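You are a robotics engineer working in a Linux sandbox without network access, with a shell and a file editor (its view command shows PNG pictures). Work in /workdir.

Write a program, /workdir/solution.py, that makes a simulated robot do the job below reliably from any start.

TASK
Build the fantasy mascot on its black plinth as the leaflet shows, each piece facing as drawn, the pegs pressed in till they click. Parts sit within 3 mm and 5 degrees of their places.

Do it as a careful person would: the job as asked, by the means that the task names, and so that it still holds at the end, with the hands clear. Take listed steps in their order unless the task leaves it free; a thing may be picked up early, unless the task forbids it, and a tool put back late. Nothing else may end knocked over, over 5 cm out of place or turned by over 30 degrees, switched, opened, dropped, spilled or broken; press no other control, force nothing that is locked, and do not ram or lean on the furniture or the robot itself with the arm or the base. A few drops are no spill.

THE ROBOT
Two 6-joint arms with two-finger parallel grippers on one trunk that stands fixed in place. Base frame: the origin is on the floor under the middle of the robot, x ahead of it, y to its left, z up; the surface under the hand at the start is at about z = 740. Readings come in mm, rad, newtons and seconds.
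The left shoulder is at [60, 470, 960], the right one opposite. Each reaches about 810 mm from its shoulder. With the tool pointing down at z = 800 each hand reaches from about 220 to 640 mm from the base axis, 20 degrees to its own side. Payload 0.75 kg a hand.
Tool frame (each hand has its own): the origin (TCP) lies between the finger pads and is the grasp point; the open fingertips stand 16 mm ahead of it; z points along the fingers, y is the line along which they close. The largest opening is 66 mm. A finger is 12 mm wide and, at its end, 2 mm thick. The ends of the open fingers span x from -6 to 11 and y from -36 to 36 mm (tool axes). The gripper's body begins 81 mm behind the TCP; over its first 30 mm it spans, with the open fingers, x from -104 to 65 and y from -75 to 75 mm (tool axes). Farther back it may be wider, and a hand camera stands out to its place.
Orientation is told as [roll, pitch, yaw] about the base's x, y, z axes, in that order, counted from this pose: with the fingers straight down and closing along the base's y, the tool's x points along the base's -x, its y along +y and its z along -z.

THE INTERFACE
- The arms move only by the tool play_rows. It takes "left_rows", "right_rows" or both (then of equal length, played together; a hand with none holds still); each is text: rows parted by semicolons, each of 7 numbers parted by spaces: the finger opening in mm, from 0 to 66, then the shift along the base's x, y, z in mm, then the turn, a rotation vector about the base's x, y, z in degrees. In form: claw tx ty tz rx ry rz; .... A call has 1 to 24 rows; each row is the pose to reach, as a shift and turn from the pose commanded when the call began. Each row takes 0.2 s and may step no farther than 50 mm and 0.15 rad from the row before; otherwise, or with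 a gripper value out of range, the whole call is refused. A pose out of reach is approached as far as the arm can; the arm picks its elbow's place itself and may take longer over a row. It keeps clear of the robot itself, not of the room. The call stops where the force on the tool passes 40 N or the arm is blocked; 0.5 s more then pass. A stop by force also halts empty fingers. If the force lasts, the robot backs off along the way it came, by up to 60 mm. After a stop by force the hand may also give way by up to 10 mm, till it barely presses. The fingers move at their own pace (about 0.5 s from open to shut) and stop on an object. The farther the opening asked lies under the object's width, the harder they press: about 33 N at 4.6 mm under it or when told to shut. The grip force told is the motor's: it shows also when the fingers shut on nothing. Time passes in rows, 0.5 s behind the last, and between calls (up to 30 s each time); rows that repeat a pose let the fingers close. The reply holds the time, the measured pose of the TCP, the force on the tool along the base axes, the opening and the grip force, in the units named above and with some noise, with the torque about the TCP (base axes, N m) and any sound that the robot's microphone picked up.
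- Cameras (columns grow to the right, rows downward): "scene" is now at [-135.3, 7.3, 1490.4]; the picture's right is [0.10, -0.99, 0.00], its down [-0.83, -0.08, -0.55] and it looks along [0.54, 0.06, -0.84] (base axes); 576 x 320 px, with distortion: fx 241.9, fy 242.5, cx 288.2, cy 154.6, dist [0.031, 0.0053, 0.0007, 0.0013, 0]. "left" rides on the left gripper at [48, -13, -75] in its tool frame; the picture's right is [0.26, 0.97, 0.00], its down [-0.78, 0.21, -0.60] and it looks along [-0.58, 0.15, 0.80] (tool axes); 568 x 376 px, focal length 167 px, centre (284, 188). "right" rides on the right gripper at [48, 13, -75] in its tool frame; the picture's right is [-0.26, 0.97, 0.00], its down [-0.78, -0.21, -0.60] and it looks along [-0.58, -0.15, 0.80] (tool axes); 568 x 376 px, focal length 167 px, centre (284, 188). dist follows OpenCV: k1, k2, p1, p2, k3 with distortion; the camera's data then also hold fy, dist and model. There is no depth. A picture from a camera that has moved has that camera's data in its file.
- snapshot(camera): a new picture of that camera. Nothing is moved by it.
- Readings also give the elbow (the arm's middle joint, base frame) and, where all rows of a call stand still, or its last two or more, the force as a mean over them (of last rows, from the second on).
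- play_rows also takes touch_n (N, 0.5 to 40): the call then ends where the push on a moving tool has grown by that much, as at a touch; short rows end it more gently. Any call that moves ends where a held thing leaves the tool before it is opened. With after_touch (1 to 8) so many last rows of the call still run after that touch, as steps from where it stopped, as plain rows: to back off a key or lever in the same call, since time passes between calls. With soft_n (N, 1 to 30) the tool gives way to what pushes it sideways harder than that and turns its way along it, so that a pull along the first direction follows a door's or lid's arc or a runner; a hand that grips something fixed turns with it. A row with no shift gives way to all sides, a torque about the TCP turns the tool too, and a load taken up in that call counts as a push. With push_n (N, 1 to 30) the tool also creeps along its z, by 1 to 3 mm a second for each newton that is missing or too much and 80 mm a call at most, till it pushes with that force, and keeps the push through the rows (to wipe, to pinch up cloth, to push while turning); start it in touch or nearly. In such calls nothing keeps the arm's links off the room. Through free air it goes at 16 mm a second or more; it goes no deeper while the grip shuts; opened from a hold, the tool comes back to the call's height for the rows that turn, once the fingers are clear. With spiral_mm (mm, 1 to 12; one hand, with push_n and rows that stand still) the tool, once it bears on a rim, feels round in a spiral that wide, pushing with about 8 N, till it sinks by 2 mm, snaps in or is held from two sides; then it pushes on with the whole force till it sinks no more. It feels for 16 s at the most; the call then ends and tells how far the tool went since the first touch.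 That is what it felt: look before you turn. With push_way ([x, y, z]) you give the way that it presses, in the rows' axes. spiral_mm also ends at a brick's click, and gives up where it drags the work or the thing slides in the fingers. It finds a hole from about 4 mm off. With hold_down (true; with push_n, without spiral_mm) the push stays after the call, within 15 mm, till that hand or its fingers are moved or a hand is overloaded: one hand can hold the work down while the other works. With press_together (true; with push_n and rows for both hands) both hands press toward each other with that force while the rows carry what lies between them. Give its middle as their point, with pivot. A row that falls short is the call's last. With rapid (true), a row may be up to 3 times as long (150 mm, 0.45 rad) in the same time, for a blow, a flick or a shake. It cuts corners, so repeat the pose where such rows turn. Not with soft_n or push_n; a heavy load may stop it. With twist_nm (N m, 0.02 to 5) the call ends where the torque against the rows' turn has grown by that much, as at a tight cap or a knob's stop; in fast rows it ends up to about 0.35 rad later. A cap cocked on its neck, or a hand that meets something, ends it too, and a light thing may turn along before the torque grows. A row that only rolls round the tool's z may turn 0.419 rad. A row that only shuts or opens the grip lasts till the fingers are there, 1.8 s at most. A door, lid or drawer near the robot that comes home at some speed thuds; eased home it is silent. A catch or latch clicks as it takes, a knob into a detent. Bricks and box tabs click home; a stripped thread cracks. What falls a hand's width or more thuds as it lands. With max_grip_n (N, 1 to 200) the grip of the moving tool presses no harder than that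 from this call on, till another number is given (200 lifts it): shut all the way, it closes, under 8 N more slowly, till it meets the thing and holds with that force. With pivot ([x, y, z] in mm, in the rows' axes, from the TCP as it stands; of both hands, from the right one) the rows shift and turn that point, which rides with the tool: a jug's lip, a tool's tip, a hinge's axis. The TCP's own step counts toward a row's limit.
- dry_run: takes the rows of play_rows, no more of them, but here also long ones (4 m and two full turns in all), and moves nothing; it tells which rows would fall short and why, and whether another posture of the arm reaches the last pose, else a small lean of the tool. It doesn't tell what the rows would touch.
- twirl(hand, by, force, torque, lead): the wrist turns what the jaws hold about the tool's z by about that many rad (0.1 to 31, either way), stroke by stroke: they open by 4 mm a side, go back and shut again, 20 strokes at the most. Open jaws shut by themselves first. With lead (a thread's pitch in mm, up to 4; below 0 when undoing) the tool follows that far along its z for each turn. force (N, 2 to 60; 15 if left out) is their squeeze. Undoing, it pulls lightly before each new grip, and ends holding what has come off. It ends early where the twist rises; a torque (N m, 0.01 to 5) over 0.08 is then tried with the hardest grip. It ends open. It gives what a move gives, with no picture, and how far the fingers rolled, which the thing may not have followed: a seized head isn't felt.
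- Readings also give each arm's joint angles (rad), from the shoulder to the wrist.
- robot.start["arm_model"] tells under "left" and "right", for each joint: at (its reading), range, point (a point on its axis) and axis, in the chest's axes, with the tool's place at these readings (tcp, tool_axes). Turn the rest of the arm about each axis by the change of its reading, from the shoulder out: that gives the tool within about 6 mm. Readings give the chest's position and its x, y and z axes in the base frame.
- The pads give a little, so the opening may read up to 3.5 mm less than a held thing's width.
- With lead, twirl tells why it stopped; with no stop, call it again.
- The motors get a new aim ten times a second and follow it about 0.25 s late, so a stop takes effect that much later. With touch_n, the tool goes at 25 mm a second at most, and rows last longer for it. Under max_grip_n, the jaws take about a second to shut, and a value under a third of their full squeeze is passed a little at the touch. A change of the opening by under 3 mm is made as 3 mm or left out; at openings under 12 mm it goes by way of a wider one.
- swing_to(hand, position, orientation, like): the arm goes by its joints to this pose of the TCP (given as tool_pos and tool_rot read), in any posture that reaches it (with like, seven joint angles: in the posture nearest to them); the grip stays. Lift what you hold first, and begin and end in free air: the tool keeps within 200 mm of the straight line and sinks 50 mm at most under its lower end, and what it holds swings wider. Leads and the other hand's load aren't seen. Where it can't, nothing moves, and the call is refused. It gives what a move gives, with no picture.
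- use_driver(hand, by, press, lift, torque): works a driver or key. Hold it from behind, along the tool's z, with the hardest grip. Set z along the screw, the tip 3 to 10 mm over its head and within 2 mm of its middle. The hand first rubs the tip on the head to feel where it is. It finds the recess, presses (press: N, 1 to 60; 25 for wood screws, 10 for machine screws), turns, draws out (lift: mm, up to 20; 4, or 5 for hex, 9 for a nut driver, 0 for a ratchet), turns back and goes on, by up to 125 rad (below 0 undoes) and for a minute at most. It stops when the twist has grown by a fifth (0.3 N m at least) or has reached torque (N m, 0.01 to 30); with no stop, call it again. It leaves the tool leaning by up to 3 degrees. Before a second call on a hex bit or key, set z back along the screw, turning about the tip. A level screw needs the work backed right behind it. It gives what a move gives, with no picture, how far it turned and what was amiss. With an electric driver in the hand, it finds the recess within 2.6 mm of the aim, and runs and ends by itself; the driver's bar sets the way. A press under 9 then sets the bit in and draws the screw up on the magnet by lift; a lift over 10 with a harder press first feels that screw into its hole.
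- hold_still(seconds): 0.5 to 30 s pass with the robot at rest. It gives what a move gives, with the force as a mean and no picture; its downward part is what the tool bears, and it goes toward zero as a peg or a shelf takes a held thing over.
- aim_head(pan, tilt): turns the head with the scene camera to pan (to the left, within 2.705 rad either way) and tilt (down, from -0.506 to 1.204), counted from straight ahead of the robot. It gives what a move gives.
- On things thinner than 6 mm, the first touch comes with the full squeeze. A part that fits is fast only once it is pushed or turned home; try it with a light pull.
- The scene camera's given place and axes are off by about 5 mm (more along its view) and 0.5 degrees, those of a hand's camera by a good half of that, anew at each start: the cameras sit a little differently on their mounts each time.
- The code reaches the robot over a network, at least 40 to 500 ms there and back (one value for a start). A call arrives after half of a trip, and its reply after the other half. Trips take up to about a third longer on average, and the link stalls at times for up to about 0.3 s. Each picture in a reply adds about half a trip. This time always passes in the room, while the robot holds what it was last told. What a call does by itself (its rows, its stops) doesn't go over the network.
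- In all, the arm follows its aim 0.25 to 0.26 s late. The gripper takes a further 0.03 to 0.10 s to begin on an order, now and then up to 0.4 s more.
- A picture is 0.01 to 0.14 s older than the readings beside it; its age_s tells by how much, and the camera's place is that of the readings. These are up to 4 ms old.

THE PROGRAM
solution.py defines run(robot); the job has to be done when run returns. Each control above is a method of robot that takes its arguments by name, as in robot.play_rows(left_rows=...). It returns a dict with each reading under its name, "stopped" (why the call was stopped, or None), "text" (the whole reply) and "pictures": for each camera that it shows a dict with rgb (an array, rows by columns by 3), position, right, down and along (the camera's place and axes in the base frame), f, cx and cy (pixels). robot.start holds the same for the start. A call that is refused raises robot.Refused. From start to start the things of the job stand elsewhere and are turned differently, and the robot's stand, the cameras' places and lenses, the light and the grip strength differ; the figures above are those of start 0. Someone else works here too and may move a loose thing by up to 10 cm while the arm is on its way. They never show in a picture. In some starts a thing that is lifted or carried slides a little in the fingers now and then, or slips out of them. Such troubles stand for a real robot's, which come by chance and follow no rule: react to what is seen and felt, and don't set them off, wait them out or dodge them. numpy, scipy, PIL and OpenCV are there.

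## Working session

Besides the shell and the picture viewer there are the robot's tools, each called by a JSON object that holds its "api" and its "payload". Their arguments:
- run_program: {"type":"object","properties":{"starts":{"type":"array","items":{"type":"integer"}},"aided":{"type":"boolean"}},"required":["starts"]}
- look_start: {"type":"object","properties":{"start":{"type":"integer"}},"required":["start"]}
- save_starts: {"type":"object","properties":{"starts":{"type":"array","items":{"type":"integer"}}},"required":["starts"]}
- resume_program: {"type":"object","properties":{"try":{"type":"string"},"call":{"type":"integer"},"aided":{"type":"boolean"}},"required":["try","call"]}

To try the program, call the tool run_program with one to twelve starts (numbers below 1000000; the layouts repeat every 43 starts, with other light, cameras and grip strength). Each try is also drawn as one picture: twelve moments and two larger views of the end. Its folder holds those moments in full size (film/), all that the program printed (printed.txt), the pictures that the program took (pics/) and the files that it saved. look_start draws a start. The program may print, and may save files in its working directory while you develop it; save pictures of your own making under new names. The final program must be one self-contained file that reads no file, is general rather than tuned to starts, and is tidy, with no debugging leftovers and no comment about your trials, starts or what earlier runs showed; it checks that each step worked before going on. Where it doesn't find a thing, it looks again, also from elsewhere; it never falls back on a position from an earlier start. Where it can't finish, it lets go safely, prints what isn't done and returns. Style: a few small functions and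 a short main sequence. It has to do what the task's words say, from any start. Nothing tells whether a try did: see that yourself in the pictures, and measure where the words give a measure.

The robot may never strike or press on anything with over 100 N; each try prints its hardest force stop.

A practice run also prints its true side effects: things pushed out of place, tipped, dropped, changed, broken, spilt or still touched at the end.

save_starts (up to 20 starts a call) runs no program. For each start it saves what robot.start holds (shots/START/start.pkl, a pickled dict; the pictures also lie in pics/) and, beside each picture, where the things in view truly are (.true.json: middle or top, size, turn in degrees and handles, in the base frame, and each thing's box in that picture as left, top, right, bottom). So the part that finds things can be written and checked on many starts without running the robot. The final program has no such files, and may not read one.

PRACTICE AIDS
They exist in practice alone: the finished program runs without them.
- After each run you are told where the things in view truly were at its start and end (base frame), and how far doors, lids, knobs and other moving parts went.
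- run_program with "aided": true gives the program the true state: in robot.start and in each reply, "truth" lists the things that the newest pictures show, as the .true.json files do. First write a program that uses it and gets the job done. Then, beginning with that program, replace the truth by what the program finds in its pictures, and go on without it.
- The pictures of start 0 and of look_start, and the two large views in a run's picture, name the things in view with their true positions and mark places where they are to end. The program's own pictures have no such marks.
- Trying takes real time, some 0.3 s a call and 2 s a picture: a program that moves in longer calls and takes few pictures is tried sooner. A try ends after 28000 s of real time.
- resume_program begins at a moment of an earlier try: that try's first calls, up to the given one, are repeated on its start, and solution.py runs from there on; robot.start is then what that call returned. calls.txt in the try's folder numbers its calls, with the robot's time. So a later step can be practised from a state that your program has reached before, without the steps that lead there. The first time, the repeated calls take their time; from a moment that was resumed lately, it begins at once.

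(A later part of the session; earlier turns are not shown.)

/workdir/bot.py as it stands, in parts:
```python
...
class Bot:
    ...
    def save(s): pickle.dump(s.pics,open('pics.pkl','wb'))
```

```bash
cd /workdir && wc -l src/*.py && cat src/l_survey.py && ls runs/050_start182 runs/050_start182/pics | head -60
```

```text
    87 src/a_geo.py
   117 src/b_parts.py
   138 src/c_model.py
   122 src/d_compare.py
    60 src/e_kin.py
   102 src/f_arm.py
    94 src/g_world.py
   173 src/h_view.py
   167 src/i_find.py
   275 src/k_move.py
    72 src/l_survey.py
   255 src/m_search.py
   136 src/n_grasp.py
   171 src/o_plan.py
   256 src/p_hands.py
   279 src/q_seat.py
   272 src/r_free.py
   186 src/s_main.py
  2962 total
# ---------------------------------------------------------------- getting to know the room


def overview(world):
    """Finds the plinth and the leaflet with the head's camera."""
    for arm in world.arms:
        arm.resync()
    for pan, tilt in ((0, .75), (.15, .85), (-.15, .65)):
        with suppress(Stopped):
            follow({arm: np.array([arm.q, home(arm)]) for arm in world.arms})
        world.call('aim_head', pan=pan, tilt=tilt)
        view = snapshot(world, 'scene')
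        (plinth, plinth_score), (leaflet, leaflet_score) = find_plinth([view]), find_leaflet([view])
        if min(plinth_score, leaflet_score) > .7:
            world.things, world.leaflet = [Thing('plinth', plinth)], leaflet
            return
    raise Trouble('the plinth or the leaflet is not to be seen')


def calibrate_arms(world):
    """Each hand looks at the plinth from postures that differ as much as they can."""
    sightings = []
    for arm in world.arms:
        visited = [arm.q]
        for _ in range(12):
            count = sum(s.view.arm is arm for s in sightings)
            if count == 7:
                break
            q, _ = viewpoints(Obstacles(world), arm, world.plinth.T[:3, 3], (230, 330) if count < 2 else (200, 300), .8)
            q = q[(placed(arm.pose_at(q), hand_balls(66.))[..., 2].min(1) > 885) & (np.abs(q[:, [3, 5]]).max(1) < 2.2)]
            news = np.min([norm((q - old) * [3, 3, 3, 1, 1.5, .6]) for old in visited], 0)
            visited.append(q[np.argmax(news - .08 * effort(q, arm.q))])
            with suppress(Trouble):
                travel(world, arm, visited[-1])
            view = snapshot(world, arm.name)
            known = world.plinth.T
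            world.plinth.T = find_plinth([view], known)[0]
            found = sighting(view, world.plinth, (7, 7, 7, 7, 3.5, 3.5, 1, 1))
            world.plinth.T = known
            if found:
                sightings.append(found)
                errors = calibrate(world, sightings)
        else:
            raise Trouble('the %s hand could not be calibrated' % arm.name)
        with suppress(Trouble):
            travel(world, arm, home(arm))
    say('calibration', errors.round(1), [(arm.offset, arm.mount) for arm in world.arms], world.plinth.T)  # DEV
    return sightings


def sweep(world, spread=0):
    """Pictures of the whole table: each hand scans its half, first across and then outward."""
    stations = [(430, y, .25, -np.pi / 2) for y in (560, 465, 380, 300, 220, 130)]
    stations += [(x, y, (x - 220) / 520, 0) for x, y in ((500, 170), (430, 150), (360, 150), (290, 150),
                                                        (290, 420), (370, 420), (450, 420), (520, 420))]
    views = []
    for x, y, tilt, roll in stations + RANDOM.uniform([-1, 0, -.003, -.01], [1, 1, .003, .01], (len(stations), 4)) * spread:
        ways = {}
        for arm in world.arms:
            obstacles = Obstacles(world, [arm.load])
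            R = spin(1, -tilt) @ DOWN @ spin(2, roll * arm.side)
            q = arm.joints_for(pose(R, [[x - .3 * up, y * arm.side, 910 + up] for up in (0, 40, 80, 130)]))
            q = q[slack(q) > 0]
            q = q[obstacles.room(arm, q) > 20]
            way = route(obstacles, arm, q[0]) if len(q) else None
            if way is not None:
                ways[arm] = way
        if ways:
            with suppress(Stopped):
                follow(ways)
            views += [snapshot(world, arm.name) for arm in ways]
    return views
runs/050_start182:
calls.txt
end.pkl
film
film.png
pics
printed.txt
solution.py

runs/050_start182/pics:
000_left.json
000_left.png
000_right.json
000_right.png
000_scene.json
000_scene.png
006_scene.json
006_scene.png
009_left.json
009_left.png
011_left.json
011_left.png
015_left.json
015_left.png
017_left.json
017_left.png
020_left.json
020_left.png
022_left.json
022_left.png
025_left.json
025_left.png
027_left.json
027_left.png
029_left.json
029_left.png
032_left.json
032_left.png
035_left.json
035_left.png
037_left.json
037_left.png
```

```bash
cd /workdir && cat src/i_find.py && cat src/s_main.py
```

```text
# ---------------------------------------------------------------- finding the plinth, the leaflet and the racks

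RANDOM = np.random.default_rng(0)
REACH = np.array([[140., -635.], [800., 635.]])
LEAN = .513
RACKS = np.array([[140, 211], [211, 140], [221, 221]])
# The leaflet's brightness in squares of 20 mm.
LEAFLET = ('765655655556699999999', '788768787887799879989', '888888888866899989989', '864376668646885799789',
           '845674447645876788579', '788877887678765687788', '788778877897788878888', '887888778846897989799',
           '786887478647886988699', '786885468877785786588', '676678877888766567778', '875888833698850122008',
           '864888852598822222218', '874788831288850121008', '766677767777765556657')


def upright(places, z):
    """Poses for rows of x, y and yaw."""
    places = np.asarray(places, float)
    return pose(spin(2, places[..., 2]), np.concatenate([places[..., :2], np.full_like(places[..., :1], z)], -1))


def likeness(view, image, points, values, poses):
    """Correlation of a flat pattern with the picture; the image's last channel tells where it may be used."""
    scores = []
    for i in range(0, len(poses), 2000):
        seen = view.sample(image, apply(poses[i:i + 2000], points))
        seen, used = seen[..., :-1], seen[..., -1:]
        a, b = ((c - (c * used).sum(1, keepdims=True) / (used.sum(1, keepdims=True) + 1)) * used for c in (seen, values))
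        total = (a * b).sum((1, 2)) / np.sqrt((a * a).sum((1, 2)) * (b * b).sum((1, 2)) + 1)
        scores.append(total * np.sqrt(used.mean((1, 2))))
    return np.concatenate(scores)


def find_flat(views, points, values, z, low, high, count):
    """The best pose of a pattern that stands at height z, within bounds on x, y and yaw, and its score."""
    images, middle = [], apply(upright(np.add(low, high) / 2, z), points.mean(0))
    for view in views:
        image = view.level(1) if values.shape[1] == 3 else view.level(1).mean(2)
        sigma = 6 * view.f / max(view.project(middle)[1], 100)
        images.append(np.dstack([blur(image, max(sigma - .7, .5)), view.front(view.world.things) > 100]).astype(np.float32))
    places = RANDOM.uniform(low, high, (count, 3))
    for spread in (1, .6, .3, .15, 0):
        scores = np.mean([likeness(view, image, points, values.astype(np.float32), upright(places, z))
                          for view, image in zip(views, images)], 0)
        best = places[np.argsort(-scores)[:40]]
        places = np.r_[best, np.repeat(best, 12, 0) + RANDOM.normal(size=(480, 3)) * spread * np.array([8, 8, .08])]
    return upright(best[0], z), scores.max()


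def place_of(T):
    return np.r_[T[:2, 3], np.arctan2(T[1, 0], T[0, 0])]


def bounds(near, mm, rad):
    """Bounds on x, y and yaw round a pose, and how many places to try within them."""
    return place_of(near) - [mm, mm, rad], place_of(near) + [mm, mm, rad], 800


def find_plinth(views, near=None):
    points, _, colours = cloud('plinth', 9.)
    within = ([*REACH[0], -np.pi], [*REACH[1], np.pi], 40000) if near is None else bounds(near, 60, .2)
    return find_flat(views, points, colours, DECK, *within)


def leaflet_face():
    up, left = np.mgrid[290:0:-20, 200:-201:-20].reshape(2, -1)
    return np.c_[up * np.sin(LEAN), left, up * np.cos(LEAN)]


def find_leaflet(views, near=None):
    """The pose of the leaflet's lower edge, with x leading away from its face."""
    values = 25. * np.array([list(row) for row in LEAFLET], int).reshape(-1, 1)
    within = ([400, -500, -.5], [1000, 500, .5], 20000) if near is None else bounds(near, 30, .06)
    return find_flat(views, leaflet_face(), values, TABLE + 2, *within)


def leaflet_corners(T):
    profile = np.array([[-6, 0, -5], [200, 0, -5], [305 * np.sin(LEAN) - 6, 0, 272], [200, 0, 272]])
    return apply(T, np.r_[profile + [0, 218, 0], profile - [0, 218, 0]])


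def table_grid(step, z):
    x, y = np.mgrid[REACH[0, 0]:REACH[1, 0]:step, REACH[0, 1]:REACH[1, 1]:step]
    return np.dstack([x, y, np.full_like(x, z)])


def vivid(image):
    hue, saturation, value = cv2.split(cv2.cvtColor(image, cv2.COLOR_RGB2HSV))
    least = np.where((hue > 20) & (hue < 55), .6, .3)
    return ((saturation > least) & (saturation * value > 20)).astype(np.uint8)


def wooden(image):
    hue, saturation, value = cv2.split(cv2.cvtColor(image, cv2.COLOR_RGB2HSV))
    return (hue > 18) & (hue < 46) & (saturation > .17) & (saturation < .58) & (value > 60)


def settle_rack(views, images, middle, sides, yaw):
    """The corners of a rack, moved to where its wood ends in the pictures."""
    halves = np.tile(RACKS[norm(RACKS - sides).argmin()] / 2, 2)
    R = spin(2, yaw + np.linspace(-.05, .05, 21)[:, None] + np.arange(4) * np.pi / 2)
    outward, along = np.add.outer(halves, np.arange(-13, 14)), np.outer(np.roll(halves, 1), np.linspace(-.85, .85, 16))
    edges = middle + np.einsum('tsij,soaj->tsoai', R, np.stack(np.broadcast_arrays(outward[..., None], along[:, None], 0), -1))
    votes = 0
    for view, image in zip(views, images):
        facing = R[10, :, :, 0] @ (view.C[:3, 3] - middle) > halves
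        points = edges - np.outer(facing, (DECK - TABLE) * UP)[:, None, None]
        warmth, free = view.sample(image, points.reshape(-1, 16, 3)).T.swapaxes(1, 2).reshape(2, *points.shape[:-1])
        free = (free[:, :, 2:] * free[:, :, :-2] > .9) & (view.project(points[:, :, :1])[1] > 50)
        votes += ((warmth[:, :, :-2] - warmth[:, :, 2:]) * free).sum(-1)
    votes = votes[:, :2] + votes[:, 2:, ::-1]
    best = votes.max(2).sum(1).argmax()
    corners = np.array([[1, 1], [-1, 1], [-1, -1], [1, -1]]) * halves[:2] + votes[best].argmax(1) - 12
    return middle + corners @ R[best, 0, :, :2].T


def find_racks(views):
    """Outlines of the areas at the racks' height that are wood in the pictures."""
    grid, images = table_grid(2., DECK), []
    wood, other = np.zeros((2,) + grid.shape[:2], np.float32)
    for view in views:
        image = blur(view.level(1), 1)
        free = (view.front(view.world.things) > 100) & (grow(vivid(image), 3) == 0)
        images.append(np.dstack([(image[..., 0] - image[..., 2]) / (image.sum(2) + 20), free]).astype(np.float32))
        shares = view.sample(np.dstack([wooden(image) & free, free]).astype(np.float32), grid)
        shares *= (view.project(grid)[1] > 50)[..., None]
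        wood, other = wood + shares[..., 0], other + shares[..., 1] - shares[..., 0]
    mask = ((wood > 1.5) & (other < .25 * wood)).astype(np.uint8)
    mask = grow(shrink(shrink(grow(mask, 5), 5), 9), 9)
    racks = []
    for contour in cv2.findContours(mask.T.copy(), cv2.RETR_EXTERNAL, cv2.CHAIN_APPROX_NONE)[0]:
        if cv2.contourArea(contour) > 2500:
            middle, sides, degrees = cv2.minAreaRect(2 * contour)
            racks.append(settle_rack(views, images, np.r_[middle + REACH[0], DECK], sides, np.radians(degrees)))
    return racks


# ---------------------------------------------------------------- calibration

Sighting = namedtuple('Sighting', 'view seen whiten')


def sighting(view, thing, grains=(3, 3, 1, 1)):
    """A thing's pose in one camera's frame, with the matrix that scales its errors; None if it doesn't match."""
    before = thing.T
    result = fit([[thing]], [view], [(20, .2)], grains, sway=(.35, .002))
    seen, thing.T = inv(view.C) @ thing.T, before
    if result.misfit[0] < .35 and result.pixels[0] > 300:
        to_middle = adjoint(inv(result.frames[0]) @ view.C @ seen)
        return Sighting(view, seen, np.linalg.inv(np.linalg.cholesky(result.covariance[:6, :6])) @ to_middle)


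def calibrate(world, sightings):
    """Finds the arms' joint offsets, camera mounts and footings that agree best with sightings of the plinth."""
    expected = np.tile([.015] * 3 + [.04] * 3 + [1.8] * 3 + [.004] * 3 + [3] * 3 + [.006] * 3, 2)

    def errors(x):
        for arm, (offset, mount, footing) in zip(world.arms, (x[:-3] * expected).reshape(2, 3, 6)):
            shoulder = shift(60, 470 * arm.side, 960)
            arm.offset, arm.mount, arm.base = offset, mount, shoulder @ step_pose(footing) @ inv(shoulder)
        world.plinth.T, out = upright(x[-3:], DECK), [x[:-3]]
        for s in sightings:
            s.view.recalibrate()
            error = s.whiten @ step_of(inv(s.view.C @ s.seen) @ world.plinth.T)
            out.append(error / (1 + error @ error / 40) ** .25)
        return np.concatenate(out)

    result = least_squares(errors, np.r_[0 * expected, place_of(world.plinth.T)], method='lm', ftol=1e-4)
    return norm(errors(result.x)[len(expected):].reshape(-1, 6))
# ---------------------------------------------------------------- the job


class Job:
    """A seat that is being filled: the piece for it, the grasps tried so far and the clicks heard before."""

    def __init__(self, world, seat):
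        self.seat, self.thing, self.tried, self.clicks = seat, None, [], world.clicks
        self.picks = self.presses = self.mishaps = 0


def search(world):
    """Sweeps the table, from other places each time, till no piece is lacking."""
    for spread in (10, 40, 60):
        if len(world.things) <= len(SEATS):
            take_stock(world, sweep(world, spread))


def survey(world):
    overview(world)
    sightings = calibrate_arms(world)
    views = sweep(world)
    world.leaflet, world.racks = find_leaflet(views, world.leaflet)[0], find_racks(views)
    world.widen(np.vstack(world.decks()))
    take_stock(world, views + [sighting.view for sighting in sightings])
    find_mascot(world)
    search(world)


def hardest(world, seats):
    """The seat that suffers most if the others are filled before it."""
    def drawback(seat, others):
        obstacles = Obstacles(world, coming=[Thing(other.kind, goal_of(world, other)) for other in others if other is not seat])
        return min(seatable(obstacles, arm, seat.kind, grasps_of(seat.kind), goal_of(world, seat), 100).cost.min(initial=50)
                   for arm in world.arms)
    return seats[0] if len(seats) == 1 else max(seats, key=lambda seat: drawback(seat, seats) - drawback(seat, []))


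def loose_of(world, kind):
    return [thing for thing in world.things if thing.kind == kind and not thing.seated]


def fetch(world, job):
    """Picks up a piece for a seat, after making it easier to get at if need be. Returns the arm that holds it."""
    kind, goal = job.seat.kind, goal_of(world, job.seat)
    for count in range(5):
        job.thing, loose = None, loose_of(world, kind)
        if not loose:
            raise Trouble('no %s is to be found' % kind)
        plans = [(*plan, thing) for thing in loose for plan in plan_picks(world, thing, goal, job.tried)]
        _, arm, grasp, hand_overs, thing = min(plans, key=lambda plan: plan[0], default=(0, None, None, 0, loose[0]))
        burden = np.inf if not plans else 2 * job.picks + liftable(
            Obstacles(world, [thing]), arm, thing, grasp._replace(cost=np.zeros(1)), 1).cost.sum()
        cost, job.thing, deed = best_move(world, thing, job.mishaps) if burden > 9 and count < 4 else (np.inf, thing, None)
        say('BURDEN', burden, cost, describe(thing), deed and (deed.func.__name__, deed.args[1].name, job.thing.kind)) if burden > 6 else 0  # DEV
        if cost + 4 >= burden:
            break
        deed()
        job.picks = 0
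    if not plans:
        raise Trouble('no hand can get at the %s' % kind)
    say('PLAN', kind, job.seat.place, arm.name, hand_overs, 'burden %.1f' % burden, tell(grasp), describe(thing))  # DEV
    job.thing, job.picks, job.mishaps = thing, job.picks + 1, 0
    job.tried.append(grasp.G[0])
    pick(world, thing, arm, grasp)
    return arm


def place(world, job):
    """Brings a piece to its seat, puts it in and presses."""
    if holder_of(world) and holder_of(world).load.kind != job.seat.kind:
        lay_down(world, holder_of(world))
    arm = holder_of(world) or fetch(world, job)
    job.thing = arm.load
    arm = bring(world, arm, goal_of(world, job.seat), job.tried, 3 * job.mishaps)
    insert(world, arm, job.seat)
    if world.clicks == job.clicks:
        job.tried.append(inv(arm.grip))
        press_held(world, arm, job.seat, 24)
    if not job.thing.seated and world.clicks == job.clicks:
        raise Trouble('the %s may have missed its hole' % job.seat.kind)
    release(world, arm)


def press_again(world, job):
    spots, job.presses = SPOTS.get(job.seat.kind), job.presses + 1
    if spots:
        poke(world, job.thing, job.seat, spots[(job.presses - 1) % len(spots)])
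    else:
        press_anew(world, job.thing, job.seat, job.tried)


def stands_in_seat(world, job):
    """Whether pictures show the piece in its seat."""
    thing, seat, last, views = job.thing, job.seat, job.thing.T, both_views(world)
    thing.T = goal_of(world, seat)
    seen = measure(world, thing, hosts_of(world, seat), views) or sight_joint(world, thing, seat, views, world.arms)
    say('SEAT', seat.kind, 'clicks', world.clicks - job.clicks, seen, change(goal_of(world, seat), thing.T), (inv(host_of(world, seat).T) @ thing.T)[:3, 3].round(1), 'to plinth', change(world.plinth.T, thing.T))  # DEV
    thing.seated = seen and entered(thing, goal_of(world, seat))
    if not seen:
        thing.T = last
    return thing.seated


def set_plinth(world, T):
    before, world.plinth.T = world.plinth.T, T
    move_mascot(world, [world.plinth], before)


def find_mascot(world):
    """Measures anew where the mascot stands."""
    anchor, before = [thing for thing in assembly(world) if is_level(thing)][-1], world.plinth.T
    views = views_of(world, anchor.middle, (190, 260))
    if match_host(world, anchor, views):
        return
    for near in (before, None):
        set_plinth(world, find_plinth(views, near)[0])
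        if match_host(world, anchor, views):
            return
    set_plinth(world, before)


def recover(world, job):
    """Takes the hands out of the way and finds out how things stand."""
    thing, job.mishaps = job.thing, job.mishaps + 1
    near = thing and norm(thing.middle - apply(goal_of(world, job.seat), middle_of(thing.kind))) < 60
    clear_hands(world, job.mishaps < 3 and thing and thing.kind == job.seat.kind)
    if near:
        thing.seated = False
        find_mascot(world)
    if thing in world.things and not holder_of(world) and not (near and stands_in_seat(world, job)):
        job.thing = None
        find_again(world, thing)
    if lacking(world, job.seat.kind):
        search(world)


def pressed_home(world, job):
    """Whether a piece that stands in its seat needs no more pressing."""
    return world.clicks > job.clicks or job.seat.kind == 'body'


def fill(world, seat):
    """Fills a seat; after a mishap it goes on from how things stand. Tells whether the piece is pressed home."""
    job = Job(world, seat)
    for _ in range(20):
        try:
            if not (job.thing and job.thing.seated):
                place(world, job)
            elif pressed_home(world, job) or job.presses > 6:
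                return pressed_home(world, job)
            else:
                press_again(world, job)
            if not stands_in_seat(world, job):
                raise Trouble('the %s is not in its seat' % seat.kind)
        except (Trouble, ValueError):
            trouble_dump(world, sys.exc_info()[1])  # DEV
            with suppress(Trouble, ValueError):
                recover(world, job)
            if not job.thing and not loose_of(world, seat.kind):
                raise Trouble('no %s is to be found' % seat.kind) from None
    raise Trouble('the %s could not be fitted' % seat.kind)


def build(world):
    """Follows the leaflet step by step."""
    for step in STEPS:
        seats = list(step)
        while seats:
            seat = hardest(world, seats)
            seats.remove(seat)
            if not fill(world, seat):
                print('Not done: the %s stands in its seat, but no click was heard.' % seat.kind)


def run(robot):
    world = World(robot)
    try:
        survey(world)
        clear_site(world)
        build(world)
    except Trouble as trouble:
        fitted = sum(thing.seated for thing in world.things)
        print('Not done: %s, so only %d of the %d pieces are fitted.' % (trouble, fitted, len(SEATS)))
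    if world.things:
        clear_hands(world)
```

```bash
cd /workdir && cat runs/050_start182/printed.txt; cat runs/050_start182/calls.txt | cut -c1-120 | head -50; cat dev.py | head -120
```

```text
Traceback (most recent call last):
  File "solution.py", line 3125, in medium
    survey(w);clear_site(w);dump((w,),'site.pkl')
    ~~~~~~^^^
  File "solution.py", line 2832, in survey
    sightings = calibrate_arms(world)
  File "solution.py", line 1400, in calibrate_arms
    raise Trouble('the %s hand could not be calibrated' % arm.name)
<run_path>.Trouble: the left hand could not be calibrated
1 0.9 s swing_to
2 1.8 s swing_to
3 5.1 s play_rows
4 6.4 s aim_head
5 6.6 s snapshot
6 12.4 s play_rows
7 12.6 s snapshot
8 15.6 s play_rows
9 15.8 s snapshot
10 21.6 s play_rows
11 22.5 s play_rows
12 22.7 s snapshot
13 25.7 s play_rows
14 25.9 s snapshot
15 30.7 s play_rows
16 30.9 s snapshot
17 34.5 s play_rows
18 34.7 s snapshot
19 38.0 s play_rows
20 38.3 s snapshot
21 40.5 s play_rows
22 40.7 s snapshot
23 42.6 s play_rows
24 42.8 s snapshot
25 45.0 s play_rows
26 45.2 s snapshot
27 50.4 s play_rows
28 50.6 s snapshot
29 52.9 s play_rows
30 53.1 s snapshot
import glob,pickle,sys,time,os
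for _f in sorted(glob.glob(os.environ.get('SRC','/workdir/src')+'/[a-y]_*.py')): exec(compile(open(_f).read(),_f,'exec'))
def show(im,f='a'): cv2.imwrite(f'/workdir/v/{f}.png',np.ascontiguousarray(np.clip(im,0,255).astype(np.uint8)[...,::-1]))
def sheet(ims,n):
    ims=list(ims); ims+=[ims[0]*0]*(-len(ims)%n); return np.vstack([np.hstack(ims[i:i+n]) for i in range(0,len(ims),n)])
def crop(im,c,r,out):
    s=out/(2*r); M=np.array([[s,0,out/2-s*c[0]],[0,s,out/2-s*c[1]]]); return cv2.warpAffine(im,M,(out,out),flags=cv2.INTER_CUBIC)
np.set_printoptions(precision=3,suppress=True,linewidth=170)
LOG=[];MOVES=[];VIEWS=[]
def say(*a):
    with open('say.txt','a') as f: print('[%.0f %.0f]'%(CLOCK[0],time.process_time()),*a,file=f)
CLOCK=[0,0]
def note_move(arm,way,still): MOVES.append((arm.name,np.array(way),arm.aim,arm.q,arm.offset,arm.trim,still,arm.load and arm.load.kind,CLOCK[0]))
_snapshot=snapshot
def snapshot(world,name):
    v=_snapshot(world,name);v.call=CLOCK[1];VIEWS.append(v);del VIEWS[:-40];return v
class Spy:
    def __init__(s,r): s.r=r;s.start=r.start;s.Refused=r.Refused
    def __getattr__(s,n):
        def call(**k):
            o=getattr(s.r,n)(**k);CLOCK[1]+=1
            if 't' in o: CLOCK[0]=o['t']
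            odd=[l for l in o.get('text','').split('\n') if l and not l.startswith(('t:','left_','right_','chest','stops so far','head pan','left joints','right joints'))]
            odd=[l for l in odd if n!='snapshot' or 'heard' in l]
            if odd and n!='dry_run': say('   TEXT',CLOCK[1],n,odd)
            return o
        return call
def dump(obj,name):
    w=obj[0];r=w.robot;w.robot=None
    import io
    class P(pickle.Pickler):
        def persistent_id(s,o): return o.__name__ if isinstance(o,type) and globals().get(o.__name__) is o and o.__module__==__name__ else None
    with open(name,'wb') as f: P(f).dump(obj)
    w.robot=r
class OldS(tuple):
    def __new__(c,*a): return Sighting(a[0],*a[-2:])
class OldG(tuple):
    def __new__(c,*a): return Grasps(*(a+(0*a[0][:,0,:3],))[:6])
def undump(name):
    class U(pickle.Unpickler):
        def persistent_load(s,n): return {'Sighting':OldS,'Grasps':OldG}.get(n) or globals()[n]
    o=U(open(name,'rb')).load();w=o[0]
    if not hasattr(w,'extent'):
        w.extent=np.array([[400.,-300],[450,300]]);w.widen(np.vstack(w.decks()+[t.middle for t in w.things]));w.clicks=0
        for a in w.arms: a.world=w
    for a in w.arms:
        if not hasattr(a,'base'): a.base=pose()
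    return o
NAME={'front leg':'front leg','big hind leg':'hind leg','ruffed neck':'neck','curved tail':'tail','tail flame':'flame','back spine':'spine','mascot head':'head','mascot body':'body','mascot plinth':'plinth'}
def describe(t):
    p=cloud(t.kind,2.)[0];c=apply(t.T,(p.min(0)+p.max(0))/2)
    return '%s %s yaw %.0f tilt %.0f low %.1f'%(t.kind,c.round(1),np.degrees(np.arctan2(t.T[1,0],t.T[0,0])),np.degrees(np.arccos(np.clip(t.T[2,2],-1,1))),t.points()[:,2].min())
def overlay(v,t,size=200,pad=1.):
    v.hook=lambda L:(L['image'],L['expected']*(.5+.5*L['free'][...,None]));o=compare(v,v.front([t]),cloud(t.kind,v.step(t,.6)),inv(v.C)@t.T,1,t.kind!='plinth');v.hook=None
    if o is None: return [np.zeros((size,size,3),np.uint8)]*2
    h,w=o[0].shape[:2];return [crop(np.clip(a*1.3,0,255).astype(np.uint8),(w/2,h/2),max(h,w)/2*pad,size) for a in o[:2]]
def change(A,B):
    d=step_of(inv(A)@B);return '%s mm %s deg'%(d[:3].round(1),np.degrees(d[3:]).round(1))
def ncalls(run): return int([l for l in open(f'/workdir/runs/{run}/calls.txt') if l.strip()][-1].split()[0].strip(':.'))
def revive(path,robot):
    w=undump(path)[0];w.robot=Spy(robot)
    for a in w.arms: a.astray=False;a.note(robot.start)
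    return w
def shots(views,things,name,size=260):
    ims=[]
    for v in views:
        ims.append(cv2.resize(v.image,(size*568//376,size)))
        for t in things: ims+=overlay(v,t,size)
    n=len(ims)//len(views);im=np.vstack([np.hstack(ims[i:i+n]) for i in range(0,len(ims),n)]);cv2.imwrite(name+'.png',np.ascontiguousarray(im[...,::-1]))
def topmap(w,s=1.):
    im=np.full((int(560*s),int(1300*s),3),200,np.uint8)
    P=lambda p:np.stack([(650-p[...,1])*s,(720-p[...,0])*s],-1).astype(np.int32)
    for d in w.decks(): cv2.fillConvexPoly(im,P(d),(150,130,100))
    cv2.polylines(im,[P(leaflet_corners(w.leaflet)[[0,1,5,4]])],True,(0,0,0))
    pts=np.vstack([t.points(1.) for t in w.things]);col=np.vstack([cloud(t.kind,1.)[2] for t in w.things]);o=np.argsort(pts[:,2])
    u=P(pts[o]);ok=(u>=0).all(1)&(u<im.shape[1::-1]).all(1);im[u[ok,1],u[ok,0]]=col[o][ok]
    u=P(w.clutter);ok=(u>=0).all(1)&(u<im.shape[1::-1]).all(1);im[u[ok,1],u[ok,0]]=(255,0,0)
    return im
def tell(g): return 'cost %.1f at %s z %s y %s w %.0f p %.0f wedge %.2f'%(g.cost[0],apply(g.G[0],np.array([4,0,10.])).round(0),g.G[0,:3,2].round(2),g.G[0,:3,1].round(2),g.width[0],g.passage[0],g.wedge[0])
def report(w,thing,seat,missing):
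    hosts=hosts_of(w,seat);keep=[t.T for t in [thing]+hosts]
    r=fit([[thing],hosts],both_views(w),[(2,.05),(2,.01)],(1.4,1,1,.7,.7))
    say('SEATED' if missing>=0 else 'NO SNAP %d'%missing,seat.kind,r.misfit,r.pixels,change(goal_of(w,seat),thing.T),(inv(hosts[0].T)@thing.T)[:3,3].round(1))
    for t,T in zip([thing]+hosts,keep): t.T=T
def underside(w,arm):
    t=arm.load;n=3000
    R=spin(2,RANDOM.uniform(-3.2,3.2,n))@turn(RANDOM.normal(size=(n,3))*(.3 if t.kind in('body','head') else 1))@arm.tool[:3,:3]
    T=pose(R,[400,60*arm.side,1040]);q=joints_for(arm.side,T);down=-(T@arm.grip)[:,:3,2]
    best=q[np.argmax(np.minimum(slack(q),.2)*10+down@[0,-arm.side*.8,0])]
    make_room(w,arm,best);travel(w,arm,best,still=True);o=arm.other;old=[];out=[]
    for k in range(4):
        q,sight=viewpoints(Obstacles(w,[],[arm]),o,apply(t.T,joint_of(t.kind)),(100,150),-1.3,30000)
        c=-4*sight@t.T[:3,2]+sum(5*np.maximum(.5-norm(sight-s),0) for s in old);i=np.argmin(c);old.append(sight[i])
        travel(w,o,q[i],still=True);V=both_views(w);fit_load(arm,V);out.append((V,t.T))
    dump((w,out),'under_%s.pkl'%t.kind);travel(w,o,home(o))
def trouble_dump(w,e):
    import traceback
    say('TROUBLE',CLOCK[1],e,[f.name for f in traceback.extract_tb(e.__traceback__)]);dump((w,MOVES[-40:],VIEWS[-14:]),'trouble_%d.pkl'%CLOCK[1])
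_fill,_clear_site,_hardest=fill,clear_site,hardest
def hardest(w,seats):
    try: return _hardest(w,seats)
    except StopIteration: return seats[0]
def clear_site(w):
    dump((w,),'survey.pkl');say('FOUND',len(w.things)-1,w.extent.ravel());_clear_site(w)
def fill(w,seat):
    try: return seat.host!='plinth' and not any(t.seated and t.kind==seat.host for t in w.things) or seat.kind=='body' and len(assembly(w))<5 or _fill(w,seat)
    except Trouble as e: say('GAVE UP',e);print(e);clear_hands(w);return True
    finally: dump((w,),'ck%d_%d.pkl'%(len(assembly(w))-1,CLOCK[1]))
def full(robot):
    try: run(Spy(robot))
    finally:
        if VIEWS: dump((VIEWS[-1].world,MOVES,VIEWS),'state.pkl')
def dots(v,things,colour=(0,255,0)):
    im=np.clip(v.level(1)*1.3,0,255).astype(np.uint8).copy()
    for t in things:
        uv,z=v.project(t.points(3.)[::3]);u=uv.round().astype(int);ok=(z>10)&(u>=0).all(1)&(u<im.shape[1::-1]).all(1);im[u[ok,1],u[ok,0]]=colour
    return im
def short(robot):
    w=World(Spy(robot))
    try:
```

```bash
cd /workdir && python3 -c "
from PIL import Image
import glob
fs=sorted(glob.glob('runs/050_start182/pics/0*_left.png'))[1:]
W,H=568,376
s=Image.new('RGB',(W*3,H*4))
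for i,f in enumerate(fs[:12]):
    s.paste(Image.open(f),((i%3)*W,(i//3)*H))
s.resize((1500,1324)).save('v/a.png')
"
```

```text
(no output)
```

View /workdir/v/a.png

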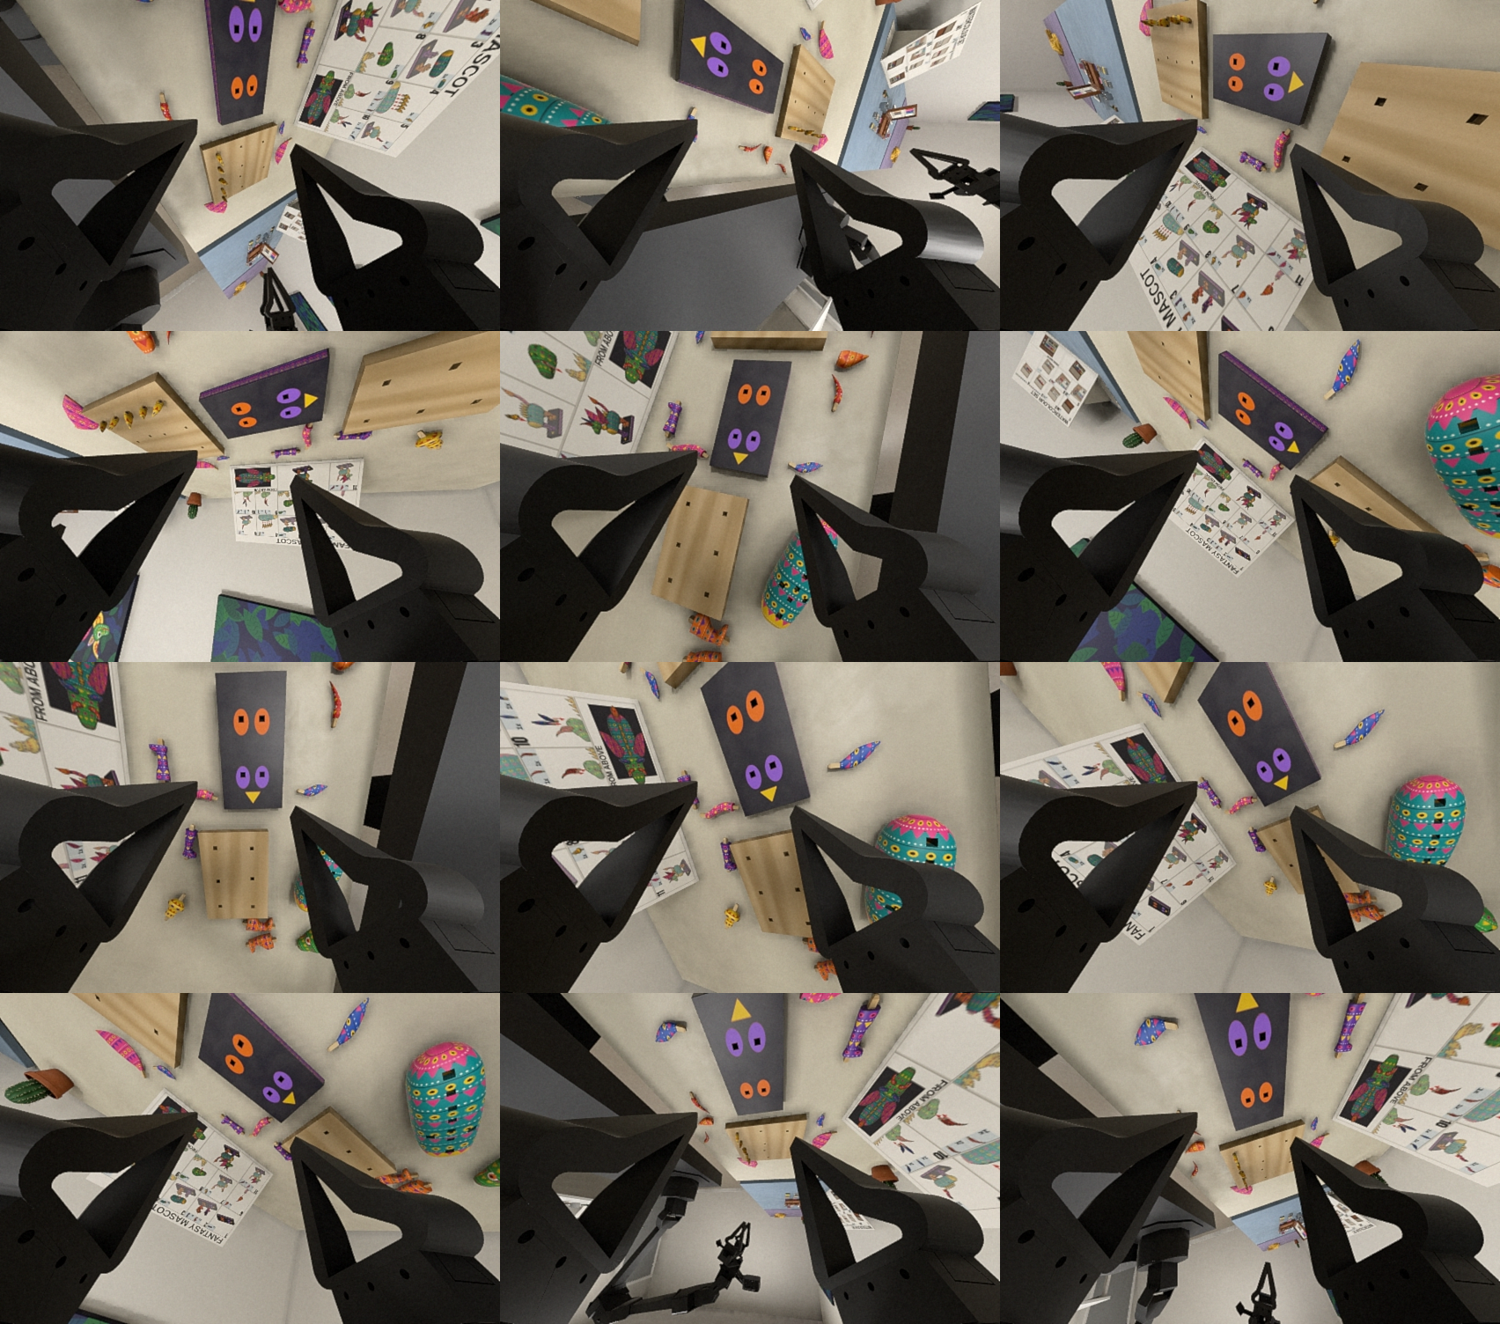

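```bash
cd /workdir && cat replay.py; sed -n 120,160p dev.py; cat src/d_compare.py | head -130
```

```text
from cases import *
import json
def view_from(w,f):
    d=json.load(open(f));name=f[:-5].split('_')[-1];d['rgb']=cv2.imread(f[:-5]+'.png')[...,::-1].copy()
    arm=next((a for a in w.arms if a.name==name),None)
    if arm:
        C=pose(Rotation.from_matrix(np.array([d[k] for k in('right','down','along')]).T).as_matrix(),d['position'])
        arm.reading=joints_for(arm.side,C@inv(lens(arm.side)));arm.other.reading=home(arm.other)
    v=View(w,name,d);v.call=int(os.path.basename(f).split('_')[0]);return v
def views_from(w,run,lo,hi):
    fs=[f for f in sorted(glob.glob(f'/workdir/runs/{run}/pics/*.json'),key=lambda f:int(os.path.basename(f).split('_')[0])) if lo<=int(os.path.basename(f).split('_')[0])<=hi and 'scene' not in f]
    return [view_from(w,f) for f in fs]
    try:
        survey(w);clear_site(w)
    finally: dump((w,),'site.pkl')
def odd_pose(w,t):
    ups=np.array(rest_attitudes(t.kind))[:,2];off=np.degrees(np.arccos(np.clip(ups@t.T[2,:3],-1,1))).min()
    return t.kind!='spine' and (in_rack(w,lowest_of(t)) or lowest_of(t)[2]>TABLE+7 or off>14 and 'horn' not in t.kind)
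def medium(robot):
    w=World(Spy(robot))
    try:
        survey(w);clear_site(w);dump((w,),'site.pkl')
        for kind in [t.kind for t in w.things[1:] if odd_pose(w,t)]:
            goal=next(b.T for b in blueprint(w) if b.kind==kind);tried=[]
            for k in range(3):
                t=next((t for t in loose_of(w,kind) if odd_pose(w,t)),None)
                if t is None: break
                P=plan_picks(w,t,goal,tried);say('ODD',describe(t),in_rack(w,lowest_of(t)),P and (P[0][1].name,P[0][3],tell(P[0][2])))
                try:
                    if P: tried.append(P[0][2].G[0]);set_aside(w,P[0][1],t,P[0][2])
                    else:
                        cost,t,deed=best_move(w,t,k);say('BURDEN',cost,deed and (deed.func.__name__,t.kind))
                        if deed: deed()
                except (Trouble,ValueError) as e:
                    trouble_dump(w,e);clear_hands(w)
                    with suppress(Trouble,ValueError): find_again(w,t)
    finally: dump((w,MOVES),'end.pkl')
# ---------------------------------------------------------------- comparing models with pictures


def blur(image, sigma):
    return cv2.GaussianBlur(image, (0, 0), sigma, borderType=cv2.BORDER_REPLICATE)


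def grow(image, size):
    return cv2.dilate(image, np.ones((size, size)))


def shrink(image, size):
    return cv2.erode(image, np.ones((size, size)))


def splat(points, normals, f, centre, shape):
    """Sparse matrix that spreads the visible points over the pixels, and which points these are."""
    h, w = shape
    z = np.maximum(points[:, 2], 1)
    area = -np.einsum('ij,ij->i', points, normals) * f * f / z ** 3
    u, v = points[:, 0] / z * f + centre[0], points[:, 1] / z * f + centre[1]
    i = np.flatnonzero((area > 0) & (z > 10) & (u > 0) & (u < w - 1) & (v > 0) & (v < h - 1))
    pixel = (v[i] + .5).astype(int) * w + (u[i] + .5).astype(int)
    nearest = np.full(h * w, 1e9, np.float32)
    np.minimum.at(nearest, pixel, z[i])
    i = i[z[i] < nearest[pixel] + 1.5 + 3 * z[i] / f]
    (a, u), (b, v) = np.modf(u[i]), np.modf(v[i])
    shares = np.stack([(1 - a) * (1 - b), a * (1 - b), (1 - a) * b, a * b], 1) * area[i, None]
    pixels = (v * w + u).astype(np.int32)[:, None] + np.array([0, 1, w, w + 1], np.int32)
    return csc_matrix((shares.ravel(), pixels.ravel(), np.arange(len(i) + 1) * 4), (h * w, len(i))), i


def render(model, points, normals, f, centre, shape):
    """Colours, cover, depth and normals of a model."""
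    spread, i = splat(points, normals, f, centre, shape)
    sums = spread @ np.c_[model[2][i], unit(normals[i]), points[i, 2], np.ones(len(i), np.float32)]
    sums = sums.reshape(*shape, 8).astype(np.float32)
    cover = np.minimum(sums[..., 7], 1)
    cover[shrink((cover > .3).astype(np.uint8), 3) > 0] = 1
    means = sums[..., :6] / (sums[..., 7:] + 1e-6)
    depth = np.maximum(blur(sums[..., 6], 1.5) / (blur(sums[..., 7], 1.5) + 1e-9), 10)
    return means[..., :3] * cover[..., None], cover, depth, means[..., 3:]


def shaded(colours, normals, seen, inside):
    """The model's colours, lit from the side that suits the picture."""
    terms = np.dstack([normals, np.ones(inside.shape, np.float32)])
    A = (colours[inside, :, None] * terms[inside, None]).reshape(-1, 4)
    ridge = np.diag([.01, .01, .01, 1e-6]) * (A[:, 3] @ A[:, 3] + 1)
    shade = terms @ np.linalg.solve(A.T @ A + ridge, A.T @ seen[inside].ravel()).astype(np.float32)
    return colours * np.maximum(shade / (np.median(shade[inside]) + 1e-3), .3)[..., None]


def backdrop(image, cover):
    """What lies behind a piece, carried in from the dull pixels round it."""
    top = image.max(2)
    trust = (grow(cover, 3) < .05) * (.01 + np.exp(-((top - image.min(2)) / (top + 10) / .35) ** 2))
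    both = np.dstack([image * trust[..., None], trust]).astype(np.float32)
    both = blur(both, 1.5) + .01 * blur(both, 4)
    return both[..., :3] / (both[..., 3:] + 1e-12)


def light(colours, seen, trust):
    """The model's colours in the shading and the colour cast of the picture."""
    shade = blur((seen * colours).sum(2) * trust, 3) / (blur((colours ** 2).sum(2) * trust, 3) + 1e-3)
    inside = trust > .5
    usual = max(np.median(shade[inside]), .25)
    lit = np.clip(shade, .4 * usual, 2 * usual)[..., None] * colours
    a, b = lit[inside], seen[inside]
    ridge = np.eye(3) * (a * a).sum() * .015
    return lit @ np.linalg.solve(a.T @ a + ridge, a.T @ b + ridge).astype(np.float32)


def pattern_match(expected, seen, inside):
    """Correlation of the fine pattern of two pictures within an area."""
    both = np.dstack([expected, seen, np.ones_like(inside)]) * inside[..., None]
    smooth = blur(both, 2.5)
    fine = (both - smooth * (inside / (smooth[..., 6] + 1e-3))[..., None]).reshape(-1, 7)
    a, b = fine[:, :3].ravel(), fine[:, 3:6].ravel()
    return a @ b / np.sqrt((a @ a) * (b @ b) + 1e-3)


def compare(view, front, model, T, scale, outline=True):
    """Normal equations for a step of the pose T (in the camera's frame), the misfit and the pixel count."""
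    R, place = T[:3, :3].astype(np.float32), T[:3, 3].astype(np.float32)
    points = model[0] @ R.T + place
    image = view.level(scale)
    front = front[scale // 2::scale, scale // 2::scale]
    f, centre = view.f / scale, view.centre / scale - .5
    uv = points[::7, :2] / np.maximum(points[::7, 2:], 10) * f + centre
    low = np.maximum(uv.min(0).astype(int) - 6, 0)
    high = np.minimum(uv.max(0).astype(int) + 7, image.shape[1::-1])
    if (high - low).min() < 10:
        return None
    window = np.s_[low[1]:high[1], low[0]:high[0]]
    image, front, centre = image[window], front[window], centre - low
    colours, cover, depth, normals = render(model, points, model[1] @ R.T, f, centre, front.shape)
    gaudy = grow(vivid(image) * (front < 1e4) * (cover < .3), 5) > 0
    free = (front > depth - 1.5) & (depth > 48) & (outline & ~gaudy | (shrink(cover, 3 if outline else 5) > .99))
    free[:3] = free[-3:] = free[:, :3] = free[:, -3:] = False
    if (cover * free > .9).sum() < 15:
        return None
    behind = backdrop(image, cover)
    colours = shaded(colours, normals, image, cover * free > .9)
    colours, cover, image = blur(colours, .7), blur(cover, .7), blur(image, .7)
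    behind *= (1 - cover)[..., None]
    expected = light(colours, image - behind, cover * free) + behind
    level = blur(expected.mean(2), 2)[..., None] + 20
    residual = (image - expected) / level
    y, x = np.nonzero((cover > .03) & free)
    error = blur((residual ** 2).sum(2) * free, 1)[y, x]
    usual = np.median(error) + 2e-3
    trust = .35 / np.sqrt(usual + error / 3)
    gx, gy = (cv2.Sobel(expected + image, -1, *d, ksize=1)[y, x] / 4 / level[y, x] for d in ((1, 0), (0, 1)))
    ray = np.c_[(x - centre[0]) / f, (y - centre[1]) / f, np.ones(len(x))]
    z = depth[y, x]
    slope = np.stack([gx, gy, -gx * ray[:, :1] - gy * ray[:, 1:2]], 2) * (f / z * trust)[:, None, None] @ R
    J = -np.concatenate([slope, np.cross(((ray * z[:, None] - place) @ R)[:, None], slope)], 2).reshape(-1, 6)
    r = (residual[y, x] * trust[:, None]).ravel()
    if getattr(view, 'hook', 0): return view.hook(locals())  # DEV
    inside = ((cover > .9) & free).astype(np.float32)
    return J.T @ J, J.T @ r, 1 - pattern_match(expected / level, image / level, inside), inside.sum()
```

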